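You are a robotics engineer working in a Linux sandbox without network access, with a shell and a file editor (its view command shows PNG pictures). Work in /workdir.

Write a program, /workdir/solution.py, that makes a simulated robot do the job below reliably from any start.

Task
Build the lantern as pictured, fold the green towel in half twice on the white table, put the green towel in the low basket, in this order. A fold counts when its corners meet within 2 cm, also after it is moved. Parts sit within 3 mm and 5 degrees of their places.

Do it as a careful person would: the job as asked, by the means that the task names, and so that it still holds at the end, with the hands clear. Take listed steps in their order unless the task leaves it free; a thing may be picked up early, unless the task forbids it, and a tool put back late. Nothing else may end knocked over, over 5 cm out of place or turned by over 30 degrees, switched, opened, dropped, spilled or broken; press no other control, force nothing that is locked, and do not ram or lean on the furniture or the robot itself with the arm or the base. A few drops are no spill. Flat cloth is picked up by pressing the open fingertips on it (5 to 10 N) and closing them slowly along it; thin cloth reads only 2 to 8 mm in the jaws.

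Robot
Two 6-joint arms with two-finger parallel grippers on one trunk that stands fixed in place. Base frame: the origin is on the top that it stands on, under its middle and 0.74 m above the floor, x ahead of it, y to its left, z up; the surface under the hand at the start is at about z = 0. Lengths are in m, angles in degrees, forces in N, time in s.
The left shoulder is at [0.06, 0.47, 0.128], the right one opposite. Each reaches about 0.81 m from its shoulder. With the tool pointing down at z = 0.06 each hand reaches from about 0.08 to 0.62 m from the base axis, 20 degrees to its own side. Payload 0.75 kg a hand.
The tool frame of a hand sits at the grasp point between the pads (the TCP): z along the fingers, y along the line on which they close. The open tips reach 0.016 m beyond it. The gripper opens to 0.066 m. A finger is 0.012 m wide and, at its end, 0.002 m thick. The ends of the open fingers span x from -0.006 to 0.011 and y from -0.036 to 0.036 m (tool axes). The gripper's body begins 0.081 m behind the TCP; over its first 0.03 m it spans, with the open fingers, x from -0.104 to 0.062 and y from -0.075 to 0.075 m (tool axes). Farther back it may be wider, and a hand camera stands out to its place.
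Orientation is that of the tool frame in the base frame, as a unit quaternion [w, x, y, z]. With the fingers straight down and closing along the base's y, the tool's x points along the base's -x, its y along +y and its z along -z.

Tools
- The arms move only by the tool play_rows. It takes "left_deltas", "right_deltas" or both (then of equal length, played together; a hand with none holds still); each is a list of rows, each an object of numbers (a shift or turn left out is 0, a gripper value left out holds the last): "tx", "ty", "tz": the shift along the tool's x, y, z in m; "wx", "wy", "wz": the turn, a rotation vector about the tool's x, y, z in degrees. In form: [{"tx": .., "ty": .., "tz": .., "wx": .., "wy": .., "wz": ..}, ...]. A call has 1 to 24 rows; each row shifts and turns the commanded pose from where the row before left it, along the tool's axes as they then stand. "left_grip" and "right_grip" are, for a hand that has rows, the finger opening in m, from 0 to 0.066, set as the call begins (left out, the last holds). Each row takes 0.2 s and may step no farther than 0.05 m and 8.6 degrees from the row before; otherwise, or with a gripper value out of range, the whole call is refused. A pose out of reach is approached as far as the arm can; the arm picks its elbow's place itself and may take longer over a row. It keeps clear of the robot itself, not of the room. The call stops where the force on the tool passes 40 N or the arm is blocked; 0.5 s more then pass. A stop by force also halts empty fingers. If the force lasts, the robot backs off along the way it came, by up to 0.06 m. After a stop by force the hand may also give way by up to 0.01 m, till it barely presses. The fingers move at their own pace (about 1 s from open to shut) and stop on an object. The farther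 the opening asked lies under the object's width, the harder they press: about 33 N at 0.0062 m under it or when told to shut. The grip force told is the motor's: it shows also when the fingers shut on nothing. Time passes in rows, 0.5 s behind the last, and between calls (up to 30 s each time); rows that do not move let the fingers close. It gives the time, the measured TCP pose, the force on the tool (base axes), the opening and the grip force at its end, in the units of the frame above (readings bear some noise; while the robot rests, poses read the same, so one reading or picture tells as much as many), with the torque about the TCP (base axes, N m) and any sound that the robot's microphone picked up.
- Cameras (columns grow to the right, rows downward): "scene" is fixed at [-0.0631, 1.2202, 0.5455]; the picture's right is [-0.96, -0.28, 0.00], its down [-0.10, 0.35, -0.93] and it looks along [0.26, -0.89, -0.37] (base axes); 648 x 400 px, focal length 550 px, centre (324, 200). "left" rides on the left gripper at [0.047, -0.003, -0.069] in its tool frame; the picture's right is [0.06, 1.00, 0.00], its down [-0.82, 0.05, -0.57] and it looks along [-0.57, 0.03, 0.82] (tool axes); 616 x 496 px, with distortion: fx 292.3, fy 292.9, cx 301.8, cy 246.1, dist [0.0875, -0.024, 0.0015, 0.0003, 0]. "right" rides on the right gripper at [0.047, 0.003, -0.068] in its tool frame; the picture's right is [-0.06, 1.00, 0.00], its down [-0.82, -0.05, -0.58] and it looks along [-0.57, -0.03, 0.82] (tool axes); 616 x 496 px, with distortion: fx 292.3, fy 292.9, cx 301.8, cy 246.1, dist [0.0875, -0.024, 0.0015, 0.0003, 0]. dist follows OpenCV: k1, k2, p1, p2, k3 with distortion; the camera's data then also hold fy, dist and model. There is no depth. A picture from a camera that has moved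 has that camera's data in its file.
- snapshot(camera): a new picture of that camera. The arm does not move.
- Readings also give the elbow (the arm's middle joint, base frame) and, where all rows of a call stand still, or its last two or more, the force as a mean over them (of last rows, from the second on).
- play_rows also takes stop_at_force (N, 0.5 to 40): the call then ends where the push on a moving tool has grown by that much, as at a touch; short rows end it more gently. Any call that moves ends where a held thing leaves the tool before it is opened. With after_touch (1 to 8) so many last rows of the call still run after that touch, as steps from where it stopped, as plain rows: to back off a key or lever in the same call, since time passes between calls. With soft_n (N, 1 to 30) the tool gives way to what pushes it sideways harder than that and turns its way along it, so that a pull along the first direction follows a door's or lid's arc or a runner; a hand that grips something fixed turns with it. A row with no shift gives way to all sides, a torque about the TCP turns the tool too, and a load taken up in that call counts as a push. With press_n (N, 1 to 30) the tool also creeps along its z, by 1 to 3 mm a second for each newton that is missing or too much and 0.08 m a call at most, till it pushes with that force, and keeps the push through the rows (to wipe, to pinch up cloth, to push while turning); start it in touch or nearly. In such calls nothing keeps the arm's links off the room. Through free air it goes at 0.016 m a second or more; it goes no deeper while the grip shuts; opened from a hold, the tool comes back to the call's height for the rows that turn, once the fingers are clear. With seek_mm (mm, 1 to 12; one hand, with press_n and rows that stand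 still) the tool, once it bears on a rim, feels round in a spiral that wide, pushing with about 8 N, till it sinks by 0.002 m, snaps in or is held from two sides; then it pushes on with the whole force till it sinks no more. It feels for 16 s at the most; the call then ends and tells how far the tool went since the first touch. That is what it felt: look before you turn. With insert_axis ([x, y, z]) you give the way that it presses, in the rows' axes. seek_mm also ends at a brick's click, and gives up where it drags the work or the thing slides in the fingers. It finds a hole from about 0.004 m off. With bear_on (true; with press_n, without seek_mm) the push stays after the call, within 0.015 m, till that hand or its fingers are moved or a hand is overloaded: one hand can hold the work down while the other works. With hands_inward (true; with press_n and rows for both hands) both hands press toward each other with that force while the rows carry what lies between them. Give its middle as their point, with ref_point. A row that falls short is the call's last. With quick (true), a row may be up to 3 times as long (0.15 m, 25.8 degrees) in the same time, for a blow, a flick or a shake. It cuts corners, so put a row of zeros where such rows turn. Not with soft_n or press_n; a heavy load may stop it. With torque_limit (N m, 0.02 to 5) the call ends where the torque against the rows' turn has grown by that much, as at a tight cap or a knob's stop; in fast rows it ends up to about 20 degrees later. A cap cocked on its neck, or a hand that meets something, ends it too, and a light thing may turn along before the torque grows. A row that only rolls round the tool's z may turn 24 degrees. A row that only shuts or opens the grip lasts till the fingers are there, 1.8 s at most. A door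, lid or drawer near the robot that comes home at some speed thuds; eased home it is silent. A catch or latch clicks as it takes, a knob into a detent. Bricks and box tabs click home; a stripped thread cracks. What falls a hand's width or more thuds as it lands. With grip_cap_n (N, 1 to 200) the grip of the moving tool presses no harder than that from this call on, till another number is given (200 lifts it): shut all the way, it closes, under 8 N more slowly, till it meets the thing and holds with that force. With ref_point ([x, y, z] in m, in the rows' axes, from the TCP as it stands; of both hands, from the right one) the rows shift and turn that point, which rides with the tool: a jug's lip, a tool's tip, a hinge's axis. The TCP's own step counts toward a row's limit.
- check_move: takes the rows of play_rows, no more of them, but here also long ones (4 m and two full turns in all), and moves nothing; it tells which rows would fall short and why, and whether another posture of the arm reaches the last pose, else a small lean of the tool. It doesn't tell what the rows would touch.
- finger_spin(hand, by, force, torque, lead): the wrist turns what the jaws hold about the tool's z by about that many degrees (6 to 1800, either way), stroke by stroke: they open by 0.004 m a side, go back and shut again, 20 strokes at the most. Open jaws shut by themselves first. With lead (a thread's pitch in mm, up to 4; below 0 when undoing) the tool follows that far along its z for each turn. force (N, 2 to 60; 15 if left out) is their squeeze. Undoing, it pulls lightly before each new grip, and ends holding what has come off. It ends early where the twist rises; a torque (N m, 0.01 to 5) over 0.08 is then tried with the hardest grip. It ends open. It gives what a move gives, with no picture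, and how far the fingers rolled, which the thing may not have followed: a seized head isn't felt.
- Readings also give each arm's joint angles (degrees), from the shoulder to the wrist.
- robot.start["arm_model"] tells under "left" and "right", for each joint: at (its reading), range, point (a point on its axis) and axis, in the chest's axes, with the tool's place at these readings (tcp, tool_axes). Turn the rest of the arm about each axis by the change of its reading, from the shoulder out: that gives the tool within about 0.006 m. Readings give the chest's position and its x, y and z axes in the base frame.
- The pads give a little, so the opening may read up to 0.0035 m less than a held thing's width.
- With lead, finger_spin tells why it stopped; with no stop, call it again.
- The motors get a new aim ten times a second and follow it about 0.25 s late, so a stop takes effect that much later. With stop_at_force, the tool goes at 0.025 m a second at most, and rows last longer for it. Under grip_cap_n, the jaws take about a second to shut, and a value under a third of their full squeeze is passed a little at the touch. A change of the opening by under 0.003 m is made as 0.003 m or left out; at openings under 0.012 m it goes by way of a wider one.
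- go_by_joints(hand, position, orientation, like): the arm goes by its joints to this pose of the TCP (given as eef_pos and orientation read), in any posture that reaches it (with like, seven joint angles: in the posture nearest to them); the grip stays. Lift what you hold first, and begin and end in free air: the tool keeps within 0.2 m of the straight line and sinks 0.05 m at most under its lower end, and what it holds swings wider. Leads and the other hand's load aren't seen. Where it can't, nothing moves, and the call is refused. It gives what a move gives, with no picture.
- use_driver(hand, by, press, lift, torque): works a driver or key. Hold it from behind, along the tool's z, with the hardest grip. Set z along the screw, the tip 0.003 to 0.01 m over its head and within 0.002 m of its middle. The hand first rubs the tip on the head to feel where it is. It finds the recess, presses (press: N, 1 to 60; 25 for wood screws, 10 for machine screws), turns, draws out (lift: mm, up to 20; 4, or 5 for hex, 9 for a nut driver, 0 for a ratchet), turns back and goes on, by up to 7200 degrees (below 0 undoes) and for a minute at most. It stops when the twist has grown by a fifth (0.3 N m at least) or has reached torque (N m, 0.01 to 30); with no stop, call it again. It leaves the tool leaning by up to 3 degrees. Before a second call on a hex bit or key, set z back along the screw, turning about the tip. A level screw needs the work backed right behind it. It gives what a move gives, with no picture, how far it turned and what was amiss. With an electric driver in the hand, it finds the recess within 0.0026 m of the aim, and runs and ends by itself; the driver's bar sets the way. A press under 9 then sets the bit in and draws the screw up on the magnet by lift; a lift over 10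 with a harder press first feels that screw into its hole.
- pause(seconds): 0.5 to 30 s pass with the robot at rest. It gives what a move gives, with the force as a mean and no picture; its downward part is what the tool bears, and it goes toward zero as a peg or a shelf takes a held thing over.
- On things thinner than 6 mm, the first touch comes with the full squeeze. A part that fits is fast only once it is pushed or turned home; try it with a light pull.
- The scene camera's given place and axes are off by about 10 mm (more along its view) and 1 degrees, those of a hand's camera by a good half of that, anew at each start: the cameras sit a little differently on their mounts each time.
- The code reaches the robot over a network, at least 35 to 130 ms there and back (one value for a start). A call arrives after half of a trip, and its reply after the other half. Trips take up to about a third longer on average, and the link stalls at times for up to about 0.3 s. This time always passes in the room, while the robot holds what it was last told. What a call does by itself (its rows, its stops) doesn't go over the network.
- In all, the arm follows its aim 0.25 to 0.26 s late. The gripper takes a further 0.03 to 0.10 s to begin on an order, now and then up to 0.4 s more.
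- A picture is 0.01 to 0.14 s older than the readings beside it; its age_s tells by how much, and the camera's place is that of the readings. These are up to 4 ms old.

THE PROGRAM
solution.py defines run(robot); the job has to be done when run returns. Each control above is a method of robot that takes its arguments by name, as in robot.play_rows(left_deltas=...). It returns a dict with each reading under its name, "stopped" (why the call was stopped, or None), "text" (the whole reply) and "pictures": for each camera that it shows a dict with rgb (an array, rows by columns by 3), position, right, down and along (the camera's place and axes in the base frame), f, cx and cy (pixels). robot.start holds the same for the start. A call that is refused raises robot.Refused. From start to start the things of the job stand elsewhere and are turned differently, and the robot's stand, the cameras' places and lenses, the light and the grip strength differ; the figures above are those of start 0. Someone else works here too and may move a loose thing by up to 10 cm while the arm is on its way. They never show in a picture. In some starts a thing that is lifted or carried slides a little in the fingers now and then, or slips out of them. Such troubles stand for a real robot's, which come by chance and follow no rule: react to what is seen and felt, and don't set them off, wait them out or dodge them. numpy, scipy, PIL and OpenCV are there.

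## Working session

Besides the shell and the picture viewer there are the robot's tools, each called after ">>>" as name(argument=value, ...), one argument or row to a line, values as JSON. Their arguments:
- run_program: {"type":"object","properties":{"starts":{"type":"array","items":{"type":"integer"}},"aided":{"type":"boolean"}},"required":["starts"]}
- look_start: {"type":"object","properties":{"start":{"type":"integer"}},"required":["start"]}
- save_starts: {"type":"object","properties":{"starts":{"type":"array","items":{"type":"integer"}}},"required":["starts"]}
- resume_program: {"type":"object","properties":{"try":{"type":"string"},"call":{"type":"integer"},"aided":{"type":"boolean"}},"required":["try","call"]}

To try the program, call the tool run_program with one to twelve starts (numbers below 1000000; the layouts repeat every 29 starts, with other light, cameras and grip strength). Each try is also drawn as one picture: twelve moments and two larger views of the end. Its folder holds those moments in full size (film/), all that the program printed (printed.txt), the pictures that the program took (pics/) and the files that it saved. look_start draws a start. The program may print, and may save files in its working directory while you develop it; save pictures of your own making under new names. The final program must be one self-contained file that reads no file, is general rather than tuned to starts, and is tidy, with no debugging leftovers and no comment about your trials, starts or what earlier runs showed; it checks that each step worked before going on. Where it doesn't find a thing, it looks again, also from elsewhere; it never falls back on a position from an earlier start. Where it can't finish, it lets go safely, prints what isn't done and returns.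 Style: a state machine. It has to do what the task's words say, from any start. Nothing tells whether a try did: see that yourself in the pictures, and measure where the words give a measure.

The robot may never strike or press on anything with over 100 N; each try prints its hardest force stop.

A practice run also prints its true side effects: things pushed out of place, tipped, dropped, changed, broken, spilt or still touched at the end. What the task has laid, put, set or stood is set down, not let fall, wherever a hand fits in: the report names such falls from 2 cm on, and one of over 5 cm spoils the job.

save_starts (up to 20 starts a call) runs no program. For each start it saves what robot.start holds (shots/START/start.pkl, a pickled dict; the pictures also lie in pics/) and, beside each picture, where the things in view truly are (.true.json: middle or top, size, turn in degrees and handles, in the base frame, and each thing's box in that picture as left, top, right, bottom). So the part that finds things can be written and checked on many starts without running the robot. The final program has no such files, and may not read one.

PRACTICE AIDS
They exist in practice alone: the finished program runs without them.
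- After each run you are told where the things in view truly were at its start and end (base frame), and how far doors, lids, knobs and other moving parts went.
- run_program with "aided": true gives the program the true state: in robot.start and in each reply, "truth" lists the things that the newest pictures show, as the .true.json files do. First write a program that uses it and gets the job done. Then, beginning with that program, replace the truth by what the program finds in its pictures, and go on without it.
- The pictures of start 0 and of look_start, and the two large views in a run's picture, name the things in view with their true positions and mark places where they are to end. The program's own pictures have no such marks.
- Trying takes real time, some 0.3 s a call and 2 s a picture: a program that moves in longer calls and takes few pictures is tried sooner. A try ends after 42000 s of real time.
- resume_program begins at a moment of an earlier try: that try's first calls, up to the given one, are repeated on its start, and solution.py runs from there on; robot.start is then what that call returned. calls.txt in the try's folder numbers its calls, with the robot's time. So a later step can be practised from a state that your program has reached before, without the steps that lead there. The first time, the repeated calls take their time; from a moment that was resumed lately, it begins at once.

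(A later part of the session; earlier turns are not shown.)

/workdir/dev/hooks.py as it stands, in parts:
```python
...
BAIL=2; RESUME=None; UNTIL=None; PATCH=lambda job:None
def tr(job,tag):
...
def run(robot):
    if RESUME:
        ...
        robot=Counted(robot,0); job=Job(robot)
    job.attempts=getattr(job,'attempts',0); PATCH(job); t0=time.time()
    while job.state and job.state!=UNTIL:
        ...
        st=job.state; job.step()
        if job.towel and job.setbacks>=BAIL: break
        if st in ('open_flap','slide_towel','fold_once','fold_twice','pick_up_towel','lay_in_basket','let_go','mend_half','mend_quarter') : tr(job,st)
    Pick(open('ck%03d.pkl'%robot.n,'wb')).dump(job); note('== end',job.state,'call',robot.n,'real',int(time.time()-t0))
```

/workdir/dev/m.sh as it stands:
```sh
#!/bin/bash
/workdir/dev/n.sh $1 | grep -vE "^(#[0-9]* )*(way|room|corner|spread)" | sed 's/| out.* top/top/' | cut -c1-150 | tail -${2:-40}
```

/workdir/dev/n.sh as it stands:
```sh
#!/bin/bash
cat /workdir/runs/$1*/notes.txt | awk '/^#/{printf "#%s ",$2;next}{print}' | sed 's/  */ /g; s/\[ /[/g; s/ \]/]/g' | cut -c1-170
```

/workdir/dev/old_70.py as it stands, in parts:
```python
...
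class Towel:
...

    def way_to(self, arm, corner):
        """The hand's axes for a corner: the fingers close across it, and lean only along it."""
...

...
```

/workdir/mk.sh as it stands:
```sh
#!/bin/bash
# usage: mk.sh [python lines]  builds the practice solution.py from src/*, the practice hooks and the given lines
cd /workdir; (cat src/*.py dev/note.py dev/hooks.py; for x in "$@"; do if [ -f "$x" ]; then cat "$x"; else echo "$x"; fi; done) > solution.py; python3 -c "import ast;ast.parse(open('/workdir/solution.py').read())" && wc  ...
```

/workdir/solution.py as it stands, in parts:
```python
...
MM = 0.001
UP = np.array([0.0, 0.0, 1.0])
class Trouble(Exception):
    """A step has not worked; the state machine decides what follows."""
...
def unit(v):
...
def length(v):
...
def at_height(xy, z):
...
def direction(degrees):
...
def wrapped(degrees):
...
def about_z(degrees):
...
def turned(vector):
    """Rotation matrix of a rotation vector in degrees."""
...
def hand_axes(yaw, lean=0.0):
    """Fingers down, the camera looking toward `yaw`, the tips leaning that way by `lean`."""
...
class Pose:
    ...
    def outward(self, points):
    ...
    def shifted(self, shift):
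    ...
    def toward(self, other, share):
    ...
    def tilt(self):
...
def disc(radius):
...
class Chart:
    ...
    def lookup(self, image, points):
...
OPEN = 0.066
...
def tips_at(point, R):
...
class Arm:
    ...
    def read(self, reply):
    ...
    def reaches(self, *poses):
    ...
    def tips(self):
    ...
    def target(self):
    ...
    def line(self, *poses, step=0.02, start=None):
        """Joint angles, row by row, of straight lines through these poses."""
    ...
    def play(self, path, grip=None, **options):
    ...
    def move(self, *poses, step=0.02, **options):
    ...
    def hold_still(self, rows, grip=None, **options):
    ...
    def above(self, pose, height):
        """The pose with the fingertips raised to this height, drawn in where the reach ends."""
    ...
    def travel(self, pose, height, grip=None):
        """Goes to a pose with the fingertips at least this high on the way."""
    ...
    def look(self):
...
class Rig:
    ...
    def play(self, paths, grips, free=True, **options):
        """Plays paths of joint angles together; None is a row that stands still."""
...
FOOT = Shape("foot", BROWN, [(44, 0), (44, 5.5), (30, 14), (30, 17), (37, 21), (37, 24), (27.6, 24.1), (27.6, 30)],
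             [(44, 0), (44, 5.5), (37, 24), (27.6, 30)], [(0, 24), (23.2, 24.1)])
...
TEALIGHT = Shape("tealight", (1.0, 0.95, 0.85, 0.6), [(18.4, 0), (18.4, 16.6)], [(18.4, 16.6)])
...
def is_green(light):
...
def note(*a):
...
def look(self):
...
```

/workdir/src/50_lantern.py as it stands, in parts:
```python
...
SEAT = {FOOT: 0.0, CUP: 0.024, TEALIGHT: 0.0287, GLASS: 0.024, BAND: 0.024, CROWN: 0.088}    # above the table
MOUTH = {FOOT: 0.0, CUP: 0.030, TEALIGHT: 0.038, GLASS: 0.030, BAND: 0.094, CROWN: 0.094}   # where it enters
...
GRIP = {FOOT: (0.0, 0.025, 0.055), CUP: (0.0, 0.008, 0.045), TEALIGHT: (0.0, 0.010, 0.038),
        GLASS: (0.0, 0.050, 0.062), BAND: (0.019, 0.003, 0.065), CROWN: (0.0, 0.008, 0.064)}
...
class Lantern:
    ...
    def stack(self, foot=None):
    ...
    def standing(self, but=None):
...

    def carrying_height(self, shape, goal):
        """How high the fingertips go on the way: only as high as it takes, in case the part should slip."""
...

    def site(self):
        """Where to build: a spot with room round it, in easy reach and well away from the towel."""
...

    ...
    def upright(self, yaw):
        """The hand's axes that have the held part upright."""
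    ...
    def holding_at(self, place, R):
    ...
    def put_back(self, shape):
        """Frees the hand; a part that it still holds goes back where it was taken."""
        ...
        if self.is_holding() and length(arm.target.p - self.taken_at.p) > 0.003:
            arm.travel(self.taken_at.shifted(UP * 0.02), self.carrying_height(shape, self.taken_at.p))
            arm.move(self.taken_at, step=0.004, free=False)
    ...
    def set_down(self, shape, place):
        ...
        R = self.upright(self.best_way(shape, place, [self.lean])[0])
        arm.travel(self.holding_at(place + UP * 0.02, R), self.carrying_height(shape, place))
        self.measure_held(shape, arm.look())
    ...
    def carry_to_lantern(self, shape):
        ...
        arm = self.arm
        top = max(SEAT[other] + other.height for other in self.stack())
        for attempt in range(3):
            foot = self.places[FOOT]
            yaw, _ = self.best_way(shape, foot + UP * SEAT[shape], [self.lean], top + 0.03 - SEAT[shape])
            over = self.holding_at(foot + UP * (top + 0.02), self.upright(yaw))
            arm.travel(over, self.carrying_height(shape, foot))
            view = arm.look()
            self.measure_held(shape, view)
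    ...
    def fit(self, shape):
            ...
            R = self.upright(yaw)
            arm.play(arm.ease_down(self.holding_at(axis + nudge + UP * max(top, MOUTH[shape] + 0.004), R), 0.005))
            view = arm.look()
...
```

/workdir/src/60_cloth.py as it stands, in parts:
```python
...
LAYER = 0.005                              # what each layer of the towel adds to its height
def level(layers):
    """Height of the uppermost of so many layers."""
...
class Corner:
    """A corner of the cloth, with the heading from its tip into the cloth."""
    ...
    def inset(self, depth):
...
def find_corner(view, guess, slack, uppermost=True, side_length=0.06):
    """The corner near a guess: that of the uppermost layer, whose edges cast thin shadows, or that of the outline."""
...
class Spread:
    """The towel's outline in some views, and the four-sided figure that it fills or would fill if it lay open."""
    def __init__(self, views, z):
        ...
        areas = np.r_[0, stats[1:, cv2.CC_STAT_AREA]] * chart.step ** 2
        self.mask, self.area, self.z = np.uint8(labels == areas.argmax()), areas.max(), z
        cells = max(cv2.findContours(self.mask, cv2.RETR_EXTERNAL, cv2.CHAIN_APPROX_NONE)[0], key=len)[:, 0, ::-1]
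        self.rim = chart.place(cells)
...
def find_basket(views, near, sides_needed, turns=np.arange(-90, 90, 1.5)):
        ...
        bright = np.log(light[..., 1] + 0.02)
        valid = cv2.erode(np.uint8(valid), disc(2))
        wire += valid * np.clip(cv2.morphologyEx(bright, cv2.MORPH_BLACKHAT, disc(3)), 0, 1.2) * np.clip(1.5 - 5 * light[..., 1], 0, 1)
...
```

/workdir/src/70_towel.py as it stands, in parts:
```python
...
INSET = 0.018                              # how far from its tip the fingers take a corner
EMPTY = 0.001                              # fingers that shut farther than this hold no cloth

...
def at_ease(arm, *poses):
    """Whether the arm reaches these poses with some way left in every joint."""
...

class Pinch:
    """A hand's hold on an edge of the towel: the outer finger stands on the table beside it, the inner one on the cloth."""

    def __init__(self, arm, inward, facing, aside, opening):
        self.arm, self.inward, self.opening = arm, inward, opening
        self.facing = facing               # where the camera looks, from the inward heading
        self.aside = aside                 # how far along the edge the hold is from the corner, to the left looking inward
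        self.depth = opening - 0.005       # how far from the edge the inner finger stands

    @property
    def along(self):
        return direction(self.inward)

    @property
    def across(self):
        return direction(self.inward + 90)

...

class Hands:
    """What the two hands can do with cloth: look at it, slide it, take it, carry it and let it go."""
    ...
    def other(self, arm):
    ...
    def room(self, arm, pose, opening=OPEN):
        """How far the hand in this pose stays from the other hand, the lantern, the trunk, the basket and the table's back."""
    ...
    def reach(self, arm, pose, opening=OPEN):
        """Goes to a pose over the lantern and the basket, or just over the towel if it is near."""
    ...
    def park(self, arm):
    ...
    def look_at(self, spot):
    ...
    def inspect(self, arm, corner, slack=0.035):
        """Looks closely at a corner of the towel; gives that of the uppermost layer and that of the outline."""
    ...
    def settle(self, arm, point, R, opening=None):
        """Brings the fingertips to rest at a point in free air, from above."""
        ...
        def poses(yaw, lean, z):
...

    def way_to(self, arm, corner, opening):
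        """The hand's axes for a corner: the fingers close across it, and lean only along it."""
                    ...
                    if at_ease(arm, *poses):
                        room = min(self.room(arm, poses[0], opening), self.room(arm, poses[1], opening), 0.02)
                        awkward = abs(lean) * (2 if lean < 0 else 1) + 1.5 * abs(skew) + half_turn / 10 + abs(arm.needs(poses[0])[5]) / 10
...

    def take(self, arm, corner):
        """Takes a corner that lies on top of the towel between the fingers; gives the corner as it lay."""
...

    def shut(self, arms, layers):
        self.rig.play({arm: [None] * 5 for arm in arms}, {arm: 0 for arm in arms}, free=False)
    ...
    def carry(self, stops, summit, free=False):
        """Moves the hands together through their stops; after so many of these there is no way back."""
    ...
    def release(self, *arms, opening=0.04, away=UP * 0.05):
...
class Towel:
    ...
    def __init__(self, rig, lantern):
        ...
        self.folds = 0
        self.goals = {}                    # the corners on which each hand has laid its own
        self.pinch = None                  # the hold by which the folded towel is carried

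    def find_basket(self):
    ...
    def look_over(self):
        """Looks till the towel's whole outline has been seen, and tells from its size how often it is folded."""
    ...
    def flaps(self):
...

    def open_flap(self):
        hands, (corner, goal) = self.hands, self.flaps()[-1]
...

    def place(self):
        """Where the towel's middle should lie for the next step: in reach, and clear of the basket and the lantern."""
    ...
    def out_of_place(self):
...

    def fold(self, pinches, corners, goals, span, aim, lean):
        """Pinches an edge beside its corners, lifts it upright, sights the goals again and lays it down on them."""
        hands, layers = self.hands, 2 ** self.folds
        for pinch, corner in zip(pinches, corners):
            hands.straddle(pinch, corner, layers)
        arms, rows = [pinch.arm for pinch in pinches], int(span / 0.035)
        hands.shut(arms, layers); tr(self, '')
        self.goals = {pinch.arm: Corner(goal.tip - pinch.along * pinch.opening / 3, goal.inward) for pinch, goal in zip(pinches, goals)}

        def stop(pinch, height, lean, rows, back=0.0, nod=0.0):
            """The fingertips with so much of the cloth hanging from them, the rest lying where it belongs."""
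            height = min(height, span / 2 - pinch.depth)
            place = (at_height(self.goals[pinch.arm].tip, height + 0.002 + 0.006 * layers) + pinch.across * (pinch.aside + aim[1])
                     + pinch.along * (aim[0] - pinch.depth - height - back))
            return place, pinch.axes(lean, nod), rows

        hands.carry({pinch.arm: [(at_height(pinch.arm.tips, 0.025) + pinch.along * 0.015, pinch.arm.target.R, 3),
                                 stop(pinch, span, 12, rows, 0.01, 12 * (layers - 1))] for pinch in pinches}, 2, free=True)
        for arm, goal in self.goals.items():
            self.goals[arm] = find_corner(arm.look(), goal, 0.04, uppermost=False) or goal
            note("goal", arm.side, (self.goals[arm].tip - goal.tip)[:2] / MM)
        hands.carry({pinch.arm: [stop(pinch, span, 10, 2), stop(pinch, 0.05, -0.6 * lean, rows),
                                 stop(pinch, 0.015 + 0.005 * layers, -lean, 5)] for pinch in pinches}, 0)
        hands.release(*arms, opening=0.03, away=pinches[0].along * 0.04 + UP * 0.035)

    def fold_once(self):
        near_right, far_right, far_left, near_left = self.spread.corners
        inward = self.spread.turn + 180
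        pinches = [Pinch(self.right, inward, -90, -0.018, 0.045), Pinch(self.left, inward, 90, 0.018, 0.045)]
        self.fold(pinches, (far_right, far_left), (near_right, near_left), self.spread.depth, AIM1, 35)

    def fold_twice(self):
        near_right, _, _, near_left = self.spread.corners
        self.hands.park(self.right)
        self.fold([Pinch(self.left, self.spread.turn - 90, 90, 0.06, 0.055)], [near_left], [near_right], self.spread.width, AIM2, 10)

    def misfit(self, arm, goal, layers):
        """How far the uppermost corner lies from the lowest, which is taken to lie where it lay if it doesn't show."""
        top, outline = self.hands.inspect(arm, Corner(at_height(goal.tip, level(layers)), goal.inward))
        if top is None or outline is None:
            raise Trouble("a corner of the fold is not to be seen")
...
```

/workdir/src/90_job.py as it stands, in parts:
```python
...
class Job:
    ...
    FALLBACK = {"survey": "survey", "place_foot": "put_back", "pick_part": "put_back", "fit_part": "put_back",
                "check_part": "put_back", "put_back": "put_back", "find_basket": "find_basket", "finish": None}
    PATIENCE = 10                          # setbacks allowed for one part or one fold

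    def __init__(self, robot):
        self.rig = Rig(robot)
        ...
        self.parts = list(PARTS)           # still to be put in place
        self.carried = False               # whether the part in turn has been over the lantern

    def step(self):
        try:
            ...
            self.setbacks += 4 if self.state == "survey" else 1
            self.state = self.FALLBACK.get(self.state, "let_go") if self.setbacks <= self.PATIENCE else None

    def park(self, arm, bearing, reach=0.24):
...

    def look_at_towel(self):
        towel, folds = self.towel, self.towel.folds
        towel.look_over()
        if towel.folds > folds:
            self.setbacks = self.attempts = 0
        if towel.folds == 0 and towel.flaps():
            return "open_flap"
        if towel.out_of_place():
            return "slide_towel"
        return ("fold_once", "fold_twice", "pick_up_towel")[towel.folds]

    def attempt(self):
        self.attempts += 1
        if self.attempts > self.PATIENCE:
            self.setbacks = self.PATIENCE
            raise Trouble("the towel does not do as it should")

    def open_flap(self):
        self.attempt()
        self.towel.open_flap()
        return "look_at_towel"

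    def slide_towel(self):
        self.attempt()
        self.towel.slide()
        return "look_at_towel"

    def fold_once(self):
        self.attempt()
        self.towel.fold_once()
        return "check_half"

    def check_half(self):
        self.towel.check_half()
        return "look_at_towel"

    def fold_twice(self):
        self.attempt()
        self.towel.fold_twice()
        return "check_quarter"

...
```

View /workdir/out/m.png

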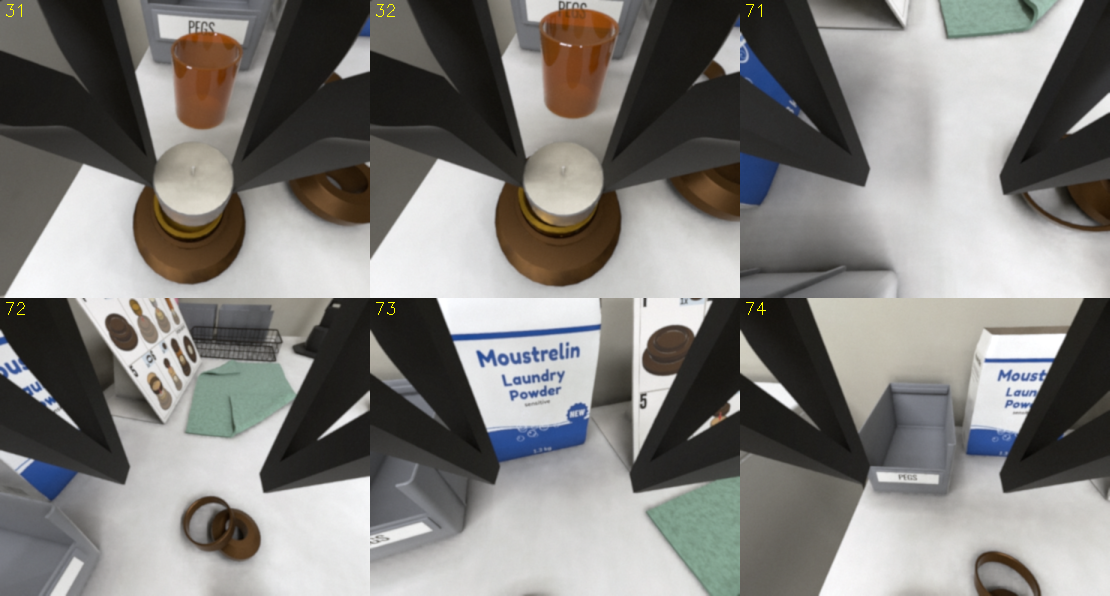

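```bash
cd /workdir && cat > dev/lt.py <<'EOF'
import glob,sys,re
for r in sys.argv[1:]:
  for d in sorted(glob.glob('runs/%s_*'%r)):
    sh='';st='';out=[];n=0
    for l in open(d+'/notes.txt'):
        w=l.split()
        if l.startswith('=='): st=w[1]; call=w[-3]
        if st=='find_basket': break
        if l.startswith('pick '): sh=w[1]
        if l.startswith('peck'): n+=1
        if l.startswith('TROUBLE'):
            t=re.sub(r'stopped in row \d+ \(left hand\): ','',l[8:].strip()); t=t.replace('the ','').replace('held thing left tool','DROP')[:26]
            e='%s/%s@%s:%s'%(sh,st[:3],call,t)
            if not out or out[-1].split(':')[1]!=t: out.append(e)
    print(d[5:].replace('start',''),'pecks',n,'OK' if st=='find_basket' or r=='031' else 'FAIL',' | '.join(out))
EOF
python3 dev/lt.py 029 030 031 068 074
```

```text
029_101 pecks 4 FAIL 
029_102 pecks 5 FAIL 
029_104 pecks 1 FAIL 
029_105 pecks 28 FAIL 
029_106 pecks 4 FAIL 
029_107 pecks 2 FAIL Traceback (most recent call last):
  File "/workdir/dev/lt.py", line 5, in <module>
    for l in open(d+'/notes.txt'):
             ~~~~^^^^^^^^^^^^^^^^
FileNotFoundError: [Errno 2] No such file or directory: 'runs/030_start101/notes.txt'
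```

```bash
cd /workdir && python3 dev/lt.py 031 068 074
```

```text
031_101 pecks 5 OK 
031_104 pecks 5 OK 
031_105 pecks 17 OK 
031_106 pecks 5 OK 
031_107 pecks 5 OK 
031_108 pecks 5 OK 
031_109 pecks 5 OK 
031_110 pecks 5 OK 
068_114 pecks 5 OK foot/pla@39:DROP | cup/pic@65:cup has been moved
068_115 pecks 5 FAIL band/fit@134:band is not held as it sho | band/put@148:DROP | band/che@152:band does not sit in its p | band/pic@158:band is not in sight
068_116 pecks 6 OK band/pic@123:fingers have missed band | crown/pic@155:crown has been moved
068_117 pecks 5 OK 
068_118 pecks 5 OK band/pic@115:DROP | band/pic@126:fingers have missed band
068_119 pecks 9 OK 
068_120 pecks 5 OK glass/pic@92:a finger has come down on  | glass/pic@102:DROP
068_121 pecks 5 OK glass/pic@95:glass is not held as it sh | glass/put@104:DROP | band/pic@127:fingers have missed band
074_122 pecks 22 FAIL tealight/fit@80:force on tool passed its l | tealight/fit@118:tealight does not go in | band/fit@216:DROP | band/che@220:band does not sit in its p | band/pic@225:band is not in sight
074_123 pecks 6 OK 
074_124 pecks 5 OK band/pic@114:fingers have missed band
074_125 pecks 10 OK tealight/fit@83:force on tool passed its l | glass/pic@127:a finger has come down on  | band/pic@161:DROP
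074_126 pecks 5 OK band/pic@109:band has been moved
074_127 pecks 5 OK glass/pic@110:band has been moved | band/pic@117:fingers have missed band
074_128 pecks 30 OK tealight/fit@81:tealight does not go in | tealight/che@216:tealight does not sit in i | tealight/pic@242:glass has been moved
074_129 pecks 5 OK band/pic@111:fingers have missed band
```

```bash
cd /workdir && for s in 123 124 125 127 128 129; do echo "-- $s"; dev/n.sh 074_start$s | sed -n '/== fold_once/,/== check_q/p' | sed 's/^\(#[0-9]* \)*//' | awk '/== check_half/{f=1; print last} /TRUTH/{last=$0} f' | grep -E "TRUTH|spread|^corner|pinch" | sed 's/ | rel.*//; s/\. / /g; s/\.\]/]/g' | awk '/^spread/{print $1,$6; f=1; next} /^corner/{if(f)print $1,$2,$3,$4,$5; next} {print}' | cut -c1-64 | paste -sd';' ; done
```

```text
-- 123
TRUTH 203,-167,3 211,-173,6 188,281,12 193,293,3;spread 3.1;corner [191.7 291] 361.0 265.0;pinch left off 3.1 touch 3.5 a 49.3 side 60.1 [1.1 -2.1 -0.2];TRUTH 200,-147,3 208,-153,6 195,289,34 212,302,3;corner [201 -159] 457.0 364.0;TRUTH 200,-148,3 209,-155,7 201,-153,15 201,-144,20
-- 124
TRUTH 197,-167,3 195,-175,17 190,280,12 195,289,3;spread 2.0;corner [188.7 291] 361.0 265.0;pinch left off 0.8 touch 3.4 a 49.7 side 60.0 [0.6 -1.5 2.1];TRUTH 196,-145,3 194,-153,17 200,295,33 217,302,3;corner [193.4 -160.9] 453.5 372.5;TRUTH 196,-145,3 193,-153,8 196,-167,10 193,-154,20
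-- 125
TRUTH 187,-167,3 193,-174,5 179,278,11 182,290,3;spread 1.2;corner [189.8 291.1] 361.0 268.0;pinch left off 1.0 touch 3.3 a 49.6 side 60.6 [1.4 -2.2 0.5];TRUTH 185,-146,3 191,-153,6 186,292,33 204,302,3;corner [199.6 -154.8] 457.5 361.5;TRUTH 182,-150,3 188,-158,7 196,-163,13 190,-146,20
-- 127
TRUTH 190,-187,3 203,-194,7 186,261,11 189,271,3;spread 0.0;corner [190.9 273.1] 360.5 264.5;pinch left off 0.1 touch 3.3 a 49.6 side 60.7 [-0.2 -0.2 3.7];TRUTH 188,-165,3 201,-172,7 193,275,32 209,285,3;corner [189 -176.9] 455.5 365.5;TRUTH 183,-172,3 196,-180,8 198,-184,13 193,-167,20
-- 128
TRUTH 176,-173,3 184,-178,6 175,277,12 178,286,3;spread 1.6;corner [186.8 284] 362.5 269.5;pinch left off 0.2 touch 3.3 a 49.6 side 60.7 [1.9 0.2 3.3];TRUTH 175,-154,3 183,-159,6 183,277,39 200,295,4;corner [194.5 -163.9] 455.5 365.5;TRUTH 173,-161,3 181,-166,7 186,-174,16 180,-156,22
-- 129
TRUTH 194,-161,3 205,-169,7 190,286,12 194,297,3;spread 1.3;corner [193.8 296] 360.0 267.0;pinch left off 1.6 touch 3.6 a 49.9 side 61.0 [1.1 -0.8 -2.3];TRUTH 192,-139,3 204,-146,7 197,300,33 216,309,3;corner [190.5 -152.8] 454.5 364.5;TRUTH 187,-147,3 199,-155,8 199,-157,13 194,-141,20
```

```bash
cd /workdir && python3 - <<'EOF'
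def sub(f,a,b):
    s=open(f).read(); assert s.count(a)==1,(f,a,s.count(a)); open(f,'w').write(s.replace(a,b))
def between(f,a,b,new):
    s=open(f).read(); i=s.index(a); j=s.index(b,i) if b else len(s); open(f,'w').write(s[:i]+new+s[j:])
f='src/50_lantern.py'
sub(f,"""        top = max(SEAT[other] + other.height for other in self.stack())
        nudge = np.zeros(3)
""","""        hover = max(MOUTH[shape] + 0.004, *(SEAT[other] + other.height for other in self.stack()))
        hover += 0.016 if shape is TEALIGHT else 0.0           # any lower, its outline mingles with the cup's
        nudge = np.zeros(3)
""")
sub(f,"UP * max(top, MOUTH[shape] + 0.004), R)","UP * hover, R)")
between(f,"    def carrying_height(","    def site(",'''    def carry(self, shape, goal):
        """Takes the held part to a pose: round the loose parts rather than over them, and no higher than it takes."""
        arm, things = self.arm, self.standing(but=shape)
        start, end = (at_height((pose * self.held).p, 0) for pose in (arm.target, goal))
        ways = []
        for aside in (0.0, 0.04, -0.04, 0.08, -0.08, 0.12, -0.12):
            bend = np.cross(UP, unit(end - start)) * aside
            way = np.vstack([np.linspace(start, (start + end) / 2 + bend, 10), np.linspace((start + end) / 2 + bend, end, 10)])
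            gaps = {other: np.linalg.norm(way[:, :2] - pose.p[:2], axis=1).min() for other, pose in things.items()}
            height = max([0.02] + [things[other].p[2] + other.height for other in things if gaps[other] < 0.17]) + 0.022 + GRIP[shape][1]
            free = min([0.01] + [gaps[other] - other.radius - shape.radius for other in self.places if other not in (shape, FOOT)])
            middle = arm.above(arm.target.toward(goal, 0.5).shifted(bend), height)
            if not aside or arm.reaches(middle) and self.ground.chart.lookup(self.ground.room, way[9:10]) > 0.11:
                ways.append((free - 0.15 * abs(aside), height, [middle] if aside else []))
        _, height, stops = max(ways, key=lambda way: way[0])
        for pose in stops + [goal]:
            arm.travel(pose, height)

''')
sub(f,"arm.travel(self.taken_at.shifted(UP * 0.02), self.carrying_height(shape, self.taken_at.p))","self.carry(shape, self.taken_at.shifted(UP * 0.02))")
sub(f,"arm.travel(self.holding_at(place + UP * 0.02, R), self.carrying_height(shape, place))","self.carry(shape, self.holding_at(place + UP * 0.02, R))")
sub(f,"""            over = self.holding_at(foot + UP * (top + 0.02), self.upright(yaw))
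            arm.travel(over, self.carrying_height(shape, foot))
""","""            self.carry(shape, self.holding_at(foot + UP * (top + 0.02), self.upright(yaw)))
""")
f='src/60_cloth.py'
sub(f,"valid = cv2.erode(np.uint8(valid), disc(2))","valid = cv2.erode(np.uint8(valid & ~(cv2.morphologyEx(np.uint8(is_green(light)), cv2.MORPH_OPEN, disc(3)) > 0)), disc(2))")
f='src/70_towel.py'
between(f,"class Pinch:","class Hands:",'''class Pinch:
    """A hand's hold on an edge of the towel: the outer finger stands on the table beside it, the inner one on the cloth."""

    def __init__(self, arm, inward, facing, aside, opening):
        self.arm, self.inward, self.opening = arm, inward, opening
        self.along, self.across = direction(inward), direction(inward + 90)
        self.facing = facing               # where the camera looks, from the inward heading
        self.aside = aside                 # how far the hold is from the corner, along `across`
        self.depth = opening - 0.005       # how far from the edge the inner finger stands

    def axes(self, lean, nod=0.0):
        """The hand with its fingertips leaning inward, and by `nod` the way that the camera looks."""
        return turned(-self.across * lean) @ hand_axes(self.inward + self.facing, nod)


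''')
between(f,"    def take(self","    def shut(",'''    def take(self, arm, corner, below=0):
        """Takes a corner from above: one that lies within the towel, or one with so many layers right under it."""
        for attempt in range(2):
            R = self.way_to(arm, corner)
            self.reach(arm, tips_at(corner.inset(INSET) + UP * 0.05, R))
            guess, corner = corner, find_corner(arm.look(), corner, 0.04)
            if corner is None:
                raise Trouble("a corner of the towel is not where it was")
            if length(corner.tip - guess.tip) < 0.025 and abs(wrapped(corner.inward - guess.inward)) < 15:
                break
        place, beside = corner.inset(INSET), at_height(corner.inset(-0.025), 0)
        under = self.touch(arm, beside if below else at_height(place, LAYER), R, CORNER_OPENING) + below * LAYER
        self.settle(arm, at_height(place, under + 0.02), R)
        for height in under + np.array([0.0045, 0.0032, 0.002]):       # the fingers shut just clear of the cloth below
            path = arm.line(tips_at(at_height(place, height + 0.0005), R), step=0.002)
            arm.play([None] * 3 * (arm.opening < 0.02) + path, CORNER_OPENING, free=False)
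            if arm.tips[2] > height + 0.0005:
                arm.move(arm.target.shifted(UP * (height - arm.tips[2])), step=0.0015, free=False)
            at = arm.tips - at_height(place, under)
            arm.hold_still(5, grip=0)
            note("take", arm.side, "touch", under / MM, "shut", at / MM, "lean", 180 - Pose(R=R).tilt(), "w", arm.opening / MM)
            if arm.opening > EMPTY:
                return corner
        raise Trouble("the fingers have missed the towel")

    def straddle(self, pinch, corner, layers):
        """Sets the open fingers astride the edge beside a corner and presses them down."""
        arm, height = pinch.arm, level((layers + 1) // 2)
        lean = np.degrees(np.arctan2(layers * 0.0035, pinch.opening))
        for attempt in range(2):
            lookout = at_height(corner.tip, 0.08) + pinch.across * np.clip(pinch.aside, -0.02, 0.02) + pinch.along * 0.01
            ways = [pinch.axes(lean, nod) for nod in sorted(range(-30, 31, 3), key=abs)]
            ways = [R for R in ways if at_ease(arm, tips_at(lookout, R), tips_at(at_height(corner.tip, 0) + pinch.across * pinch.aside, R))]
            if not ways:
                raise Trouble("an edge of the towel is out of reach")
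            self.reach(arm, tips_at(lookout, ways[0]))
            view = arm.look()
            guess, corner = corner, find_corner(view, Corner(at_height(corner.tip, height), corner.inward), 0.035, uppermost=False)
            if corner is None:
                raise Trouble("a corner of the towel is not where it was")
            if length((corner.tip - guess.tip)[:2]) < 0.025:
                break
        edge = at_height(corner.tip, 0) + pinch.across * pinch.aside
        rim = Pose(edge, about_z(pinch.inward)).inward(np.pad(Spread([view], height).rim, ((0, 0), (0, 1))))
        rim = rim[(np.abs(rim[:, 1]) < 0.008) & (np.abs(rim[:, 0]) < 0.02), 0]
        edge += pinch.along * (rim.mean() - 0.001 if len(rim) else 0.0)
        middle = edge + pinch.along * (pinch.depth - pinch.opening / 2)
        touch = self.touch(arm, middle + UP * layers * 0.002, ways[0], pinch.opening)
        give = 0.007 * length((middle - arm.shoulder)[:2])             # the arm is the softer the farther it reaches
        arm.move(tips_at(at_height(middle, touch - give), ways[0]), step=0.002, free=False)
        pinch.depth, pinch.aside = (arm.tips - edge) @ pinch.along + pinch.opening / 2, (arm.tips - corner.tip) @ pinch.across
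        note("pinch", arm.side, "off", (edge - corner.tip) @ pinch.along / MM, "touch", touch / MM, "a", pinch.depth / MM, "side", pinch.aside / MM, arm.force)

''')
sub(f,"def way_to(self, arm, corner, opening):","def way_to(self, arm, corner):")
sub(f,"room = min(self.room(arm, poses[0], opening), self.room(arm, poses[1], opening), 0.02)","room = min(0.02, *(self.room(arm, pose, CORNER_OPENING) for pose in poses))")
sub(f,"EMPTY = 0.001 ","CORNER_OPENING = 0.058\nEMPTY = 0.001 ")
sub(f,"""        self.goals = {}                    # the corners on which each hand has laid its own
""","""        self.goals = {}                    # the corners on which each hand has laid its own
        self.tops = {}                     # and its own, as they were seen to lie there
""")
between(f,"    def open_flap(self","    def place(",'''    def turn_back(self, corners, below=0):
        """Each hand takes a corner and lays it out flat at its place."""
        stops = {}
        for arm, (corner, place) in corners.items():
            start = self.hands.take(arm, corner, below).tip
            way, half, R = unit(at_height(place - start, 0)), length(place - start) / 2, arm.target.R
            stops[arm] = [(at_height(start + way * (half - 0.015), max(half - 0.025, 0.035)), R, 6 + 3 * below),
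                          (at_height(place - way * min(0.065, 0.8 * half), 0.035), turned(np.cross(UP, way) * 15) @ R, 7 + 3 * below)]
        self.hands.carry(stops, 1)
        self.hands.release(*stops)

    def open_flap(self):
        corner, place = self.flaps()[-1]
        arm = self.left if place[1] > self.spread.middle[1] else self.right
        self.hands.park(self.hands.other(arm))
        self.turn_back({arm: (corner, place)})

    def open_fold(self):
        spread = self.spread
        back = direction(spread.turn) * 2 * spread.depth if self.folds == 1 else direction(spread.turn + 90) * 2 * spread.width
        self.turn_back({arm: (top, top.tip + back + unit(back) * 0.04) for arm, top in self.tops.items()}, self.folds)

''')
between(f,"    def fold(self",None,'''    def fold(self, pinches, corners, goals, span, aim, lean):
        """Pinches an edge beside its corners, lifts it upright, sights the goals again and lays it down on them."""
        hands, layers = self.hands, 2 ** self.folds
        for pinch, corner in zip(pinches, corners):
            hands.straddle(pinch, corner, layers)
        arms, rows = [pinch.arm for pinch in pinches], int(span / 0.035)
        hands.shut(arms, layers); tr(self, '')
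        self.goals = {pinch.arm: Corner(goal.tip - pinch.along * pinch.opening / 3, goal.inward) for pinch, goal in zip(pinches, goals)}

        def stop(pinch, height, lean, rows, back=0.0, nod=0.0):
            """The fingertips with so much of the cloth hanging from them, the rest lying where it belongs."""
            height = min(height, span / 2 - pinch.depth)
            place = (at_height(self.goals[pinch.arm].tip, height + 0.002 + 0.006 * layers) + pinch.across * (pinch.aside + aim[1])
                     + pinch.along * (aim[0] - pinch.depth - height - back))
            return place, pinch.axes(lean, nod), rows

        hands.carry({pinch.arm: [(at_height(pinch.arm.tips, 0.025) + pinch.along * 0.015, pinch.arm.target.R, 3),
                                 stop(pinch, span, 12, rows, 0.01, -12 * self.folds)] for pinch in pinches}, 2, free=True)
        for pinch in pinches:
            expected = self.goals[pinch.arm]
            goal = self.goals[pinch.arm] = find_corner(pinch.arm.look(), expected, 0.04, uppermost=False) or expected
            note("goal", pinch.arm.side, (goal.tip - expected.tip)[:2] / MM)
            if self.folds:                 # as far as the pinch has not drawn the towel along, it has slid toward the edge
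                pinch.depth -= 0.8 * np.clip((goal.tip - expected.tip) @ pinch.along, -0.012, 0.012)
        hands.carry({pinch.arm: [stop(pinch, span, 10, 2), stop(pinch, 0.05, -0.6 * lean, rows),
                                 stop(pinch, 0.015 + 0.005 * layers, -lean, 5)] for pinch in pinches}, 0)
        hands.release(*arms, opening=0.03, away=pinches[0].along * 0.04 + UP * 0.035)

    def fold_once(self):
        near_right, far_right, far_left, near_left = self.spread.corners
        inward = self.spread.turn + 180
        pinches = [Pinch(self.right, inward, -90, -0.018, 0.045), Pinch(self.left, inward, 90, 0.018, 0.045)]
        self.fold(pinches, (far_right, far_left), (near_right, near_left), self.spread.depth, FIRST_AIM, 35)

    def fold_twice(self):
        near_right, _, _, near_left = self.spread.corners
        self.hands.park(self.right)
        self.fold([Pinch(self.left, self.spread.turn - 90, 90, 0.05, 0.055)], [near_left], [near_right], self.spread.width, SECOND_AIM, 10)

    def misfit(self):
        """How far the uppermost corners lie from those below; one that doesn't show is taken to lie where it was sighted."""
        near_right, _, _, near_left = self.spread.corners
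        corners = {self.right: near_right, self.left: near_left} if self.folds == 1 else {self.left: near_right}
        self.hands.park(self.right)
        gaps, self.tops = [], {}
        for arm, corner in corners.items():
            top, outline = self.hands.inspect(arm, Corner(at_height(corner.tip, level(2 * self.folds)), corner.inward))
            if top is None or outline is None:
                raise Trouble("a corner of the fold is not to be seen")
            self.tops[arm] = top
            gaps += [length((top.tip - lower.tip)[:2]) for lower in (outline, self.goals.get(arm, outline))]
            note("misfit", arm.side, (top.tip - outline.tip)[:2] / MM, (top.tip - self.goals.get(arm, outline).tip)[:2] / MM)
        self.goals = {}
        return max(gaps)

    def pick_up(self):
        """Takes all four layers by their open end, beside the corners, and lifts them till they hang free."""
        hands, arm = self.hands, self.right
        hands.park(self.left)
        self.pinch = pinch = Pinch(arm, self.spread.turn + 90, -90, -0.04, OPEN)
        hands.straddle(pinch, self.spread.corners[0], 4)
        hands.shut([arm], 4); tr(self, '')
        start, R = at_height(arm.tips, 0), arm.target.R
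        hands.carry({arm: [(start + pinch.along * inward + UP * z, R, rows)
                           for inward, z, rows in ((0.025, 0.065, 5), (0.09, 0.22, 8), (0.09, 0.33, 4))]}, 3, free=True)

    def lay_in(self):
        """Sights the basket again, lets the towel's lower end down at its far end and draws the rest toward the near end."""
        hands, arm = self.hands, self.right
        centred = self.spread.depth / 2 + self.pinch.aside

        def over_basket(x, y, z, rows):
            return hands.basket.frame.outward(np.array([x, y, z])), Pinch(arm, hands.basket.turn, -90, 0, 0).axes(12), rows

        views = []
        for x, y, rows in ((0.0, 0.13, 16), (0.08, 0.06, 4), (-0.08, 0.06, 5)):
            hands.carry({arm: [over_basket(x, y, 0.33, rows)]}, 0, free=True)
            views.append(arm.look())
            seen = find_basket(views, hands.basket.middle, 4, hands.basket.turn + np.arange(-30, 31, 1.5))
            if seen:
                hands.basket = seen if length(seen.middle - hands.basket.middle) > 0.015 else hands.basket
                break
        hands.carry({arm: [over_basket(x, centred * share, z, rows) for x, share, z, rows in (
            (0.04, 0.25, 0.33, 6), (0.13, 0.25, 0.235, 7), (0.09, 0.3, 0.195, 4), (0.01, 0.5, 0.115, 6), (-0.08, 0.75, 0.04, 6),
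            (-0.095, 0.75, 0.024, 3))]}, 0); tr(self, '')
        hands.release(arm, opening=0.05, away=UP * 0.1)

    def lies_in_basket(self):
        basket = self.hands.basket
        spread = Spread([self.hands.look_at(basket.middle + direction(basket.turn) * end) for end in (-0.1, 0.04)], 0.025)
        beyond = np.abs(basket.frame.inward(np.pad(spread.rim, ((0, 0), (0, 1))))[:, :2]) - [basket.LENGTH / 2, basket.WIDTH / 2]
        note("inside", spread.area * 1e4, beyond.max(0) / MM)
        return spread.area > 0.02 and beyond.max() < 0.008
''')
sub(f,"CORNER_OPENING = 0.058\n","""CORNER_OPENING = 0.058
# How far the hands aim beyond their goals and beside them. The inner layers of the second fold come out longer
# than the outer ones; the first fold is laid aside by half of that, so that both pairs of corners share it.
FIRST_AIM, SECOND_AIM = (0.027, 0.0105), (0.0145, 0.0)
""")
sub(f,"""        cells = max(cv2""","""        cells = max(cv2""") if 0 else None
f='src/60_cloth.py'
sub(f,"self.mask, self.area, self.z = np.uint8(labels == areas.argmax()), areas.max(), z","self.mask, self.area, self.z = np.uint8(labels == areas.argmax()), areas.max(), z")
f='src/90_job.py'
between(f,"    def look_at_towel(self",None,'''    def look_at_towel(self):
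        towel = self.towel
        towel.look_over()
        self.good_folds = min(self.good_folds, towel.folds)
        if towel.folds > self.good_folds:
            return "check_fold"
        if towel.folds == 0 and towel.flaps():
            return "open_flap"
        return "slide_towel" if towel.out_of_place() else ("fold_once", "fold_twice", "pick_up_towel")[towel.folds]

    def attempt(self, action):
        """Does something to the towel, unless that has been tried too often."""
        self.attempts += 1
        if self.attempts > self.PATIENCE:
            self.setbacks = self.PATIENCE
            raise Trouble("the towel does not do as it should")
        action()

    def open_flap(self):
        self.attempt(self.towel.open_flap)
        return "look_at_towel"

    def slide_towel(self):
        self.attempt(self.towel.slide)
        return "look_at_towel"

    def fold_once(self):
        self.attempt(self.towel.fold_once)
        return "look_at_towel"

    def fold_twice(self):
        self.attempt(self.towel.fold_twice)
        return "look_at_towel"

    def check_fold(self):
        if self.towel.misfit() > self.TOLERANCE:
            print("check_fold: the corners do not meet")
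            return "open_fold"
        self.good_folds, self.setbacks, self.attempts = self.towel.folds, 0, 0
        return "slide_towel" if self.towel.out_of_place() else ("fold_twice", "pick_up_towel")[self.good_folds - 1]

    def open_fold(self):
        self.attempt(self.towel.open_fold)
        return "look_at_towel"

    def pick_up_towel(self):
        self.attempt(self.towel.pick_up)
        return "lay_in_basket"

    def lay_in_basket(self):
        self.towel.lay_in()
        return "check_basket"

    def check_basket(self):
        self.in_basket = self.towel.lies_in_basket()
        if not self.in_basket:
            print("check_basket: the towel does not lie within the basket")
        return "finish"

    def let_go(self):
        self.towel.hands.let_go()
        return "look_at_towel"

    def finish(self):
        """Frees both hands, takes them out of the way and tells what is left undone."""
        undone = [f"the lantern's {shape.name} is not in its place" for shape in self.parts]
        undone += ["the towel is not folded twice"] * (self.good_folds < 2) + ["the towel is not in the basket"] * (not self.in_basket)
        print("Not done: " + "; ".join(undone) if undone else "Done.")
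        if self.towel:
            self.towel.hands.let_go()
        elif self.lantern.held is not None:
            self.lantern.put_back(self.parts[0])
        self.park(self.rig.left, -20)
        self.park(self.rig.right, 20)


def run(robot):
    job = Job(robot)
    while job.state:
        job.step()
''')
sub(f,'''"find_basket": "find_basket", "finish": None}''','''"find_basket": "find_basket"}''')
sub(f,'''    PATIENCE = 10                          # setbacks allowed for one part or one fold
''','''    PATIENCE = 10                          # setbacks allowed for one part or one fold
    TOLERANCE = 0.02                       # how far apart the corners of a fold may lie
''')
sub(f,'''        self.carried = False               # whether the part in turn has been over the lantern
''','''        self.carried = False               # whether the part in turn has been over the lantern
        self.good_folds, self.in_basket = 0, False
''')
sub(f,'''            self.state = self.FALLBACK.get(self.state, "let_go") if self.setbacks <= self.PATIENCE else None
''','''            if self.state == "finish":
                self.state = None
            else:
                self.state = self.FALLBACK.get(self.state, "let_go") if self.setbacks <= self.PATIENCE else "finish"
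''')
sub('dev/hooks.py',"'mend_half','mend_quarter'","'open_fold'")
sub('dev/hooks.py',"job.attempts=getattr(job,'attempts',0);","job.attempts=getattr(job,'attempts',0); job.good_folds=getattr(job,'good_folds',job.towel.folds if job.towel else 0); job.in_basket=False;")
sub('dev/hooks.py',"if job.towel and job.setbacks>=BAIL: break","if job.towel and (job.setbacks>=BAIL or job.state=='open_fold' and not MEND) or job.setbacks>=BAIL+3: break")
sub('dev/hooks.py',"BAIL=2;","BAIL=2; MEND=False;")
EOF
./mk.sh "MEND=True"; python3 -m pyflakes solution.py 2>/dev/null | head
```

```text
2067 solution.py
```

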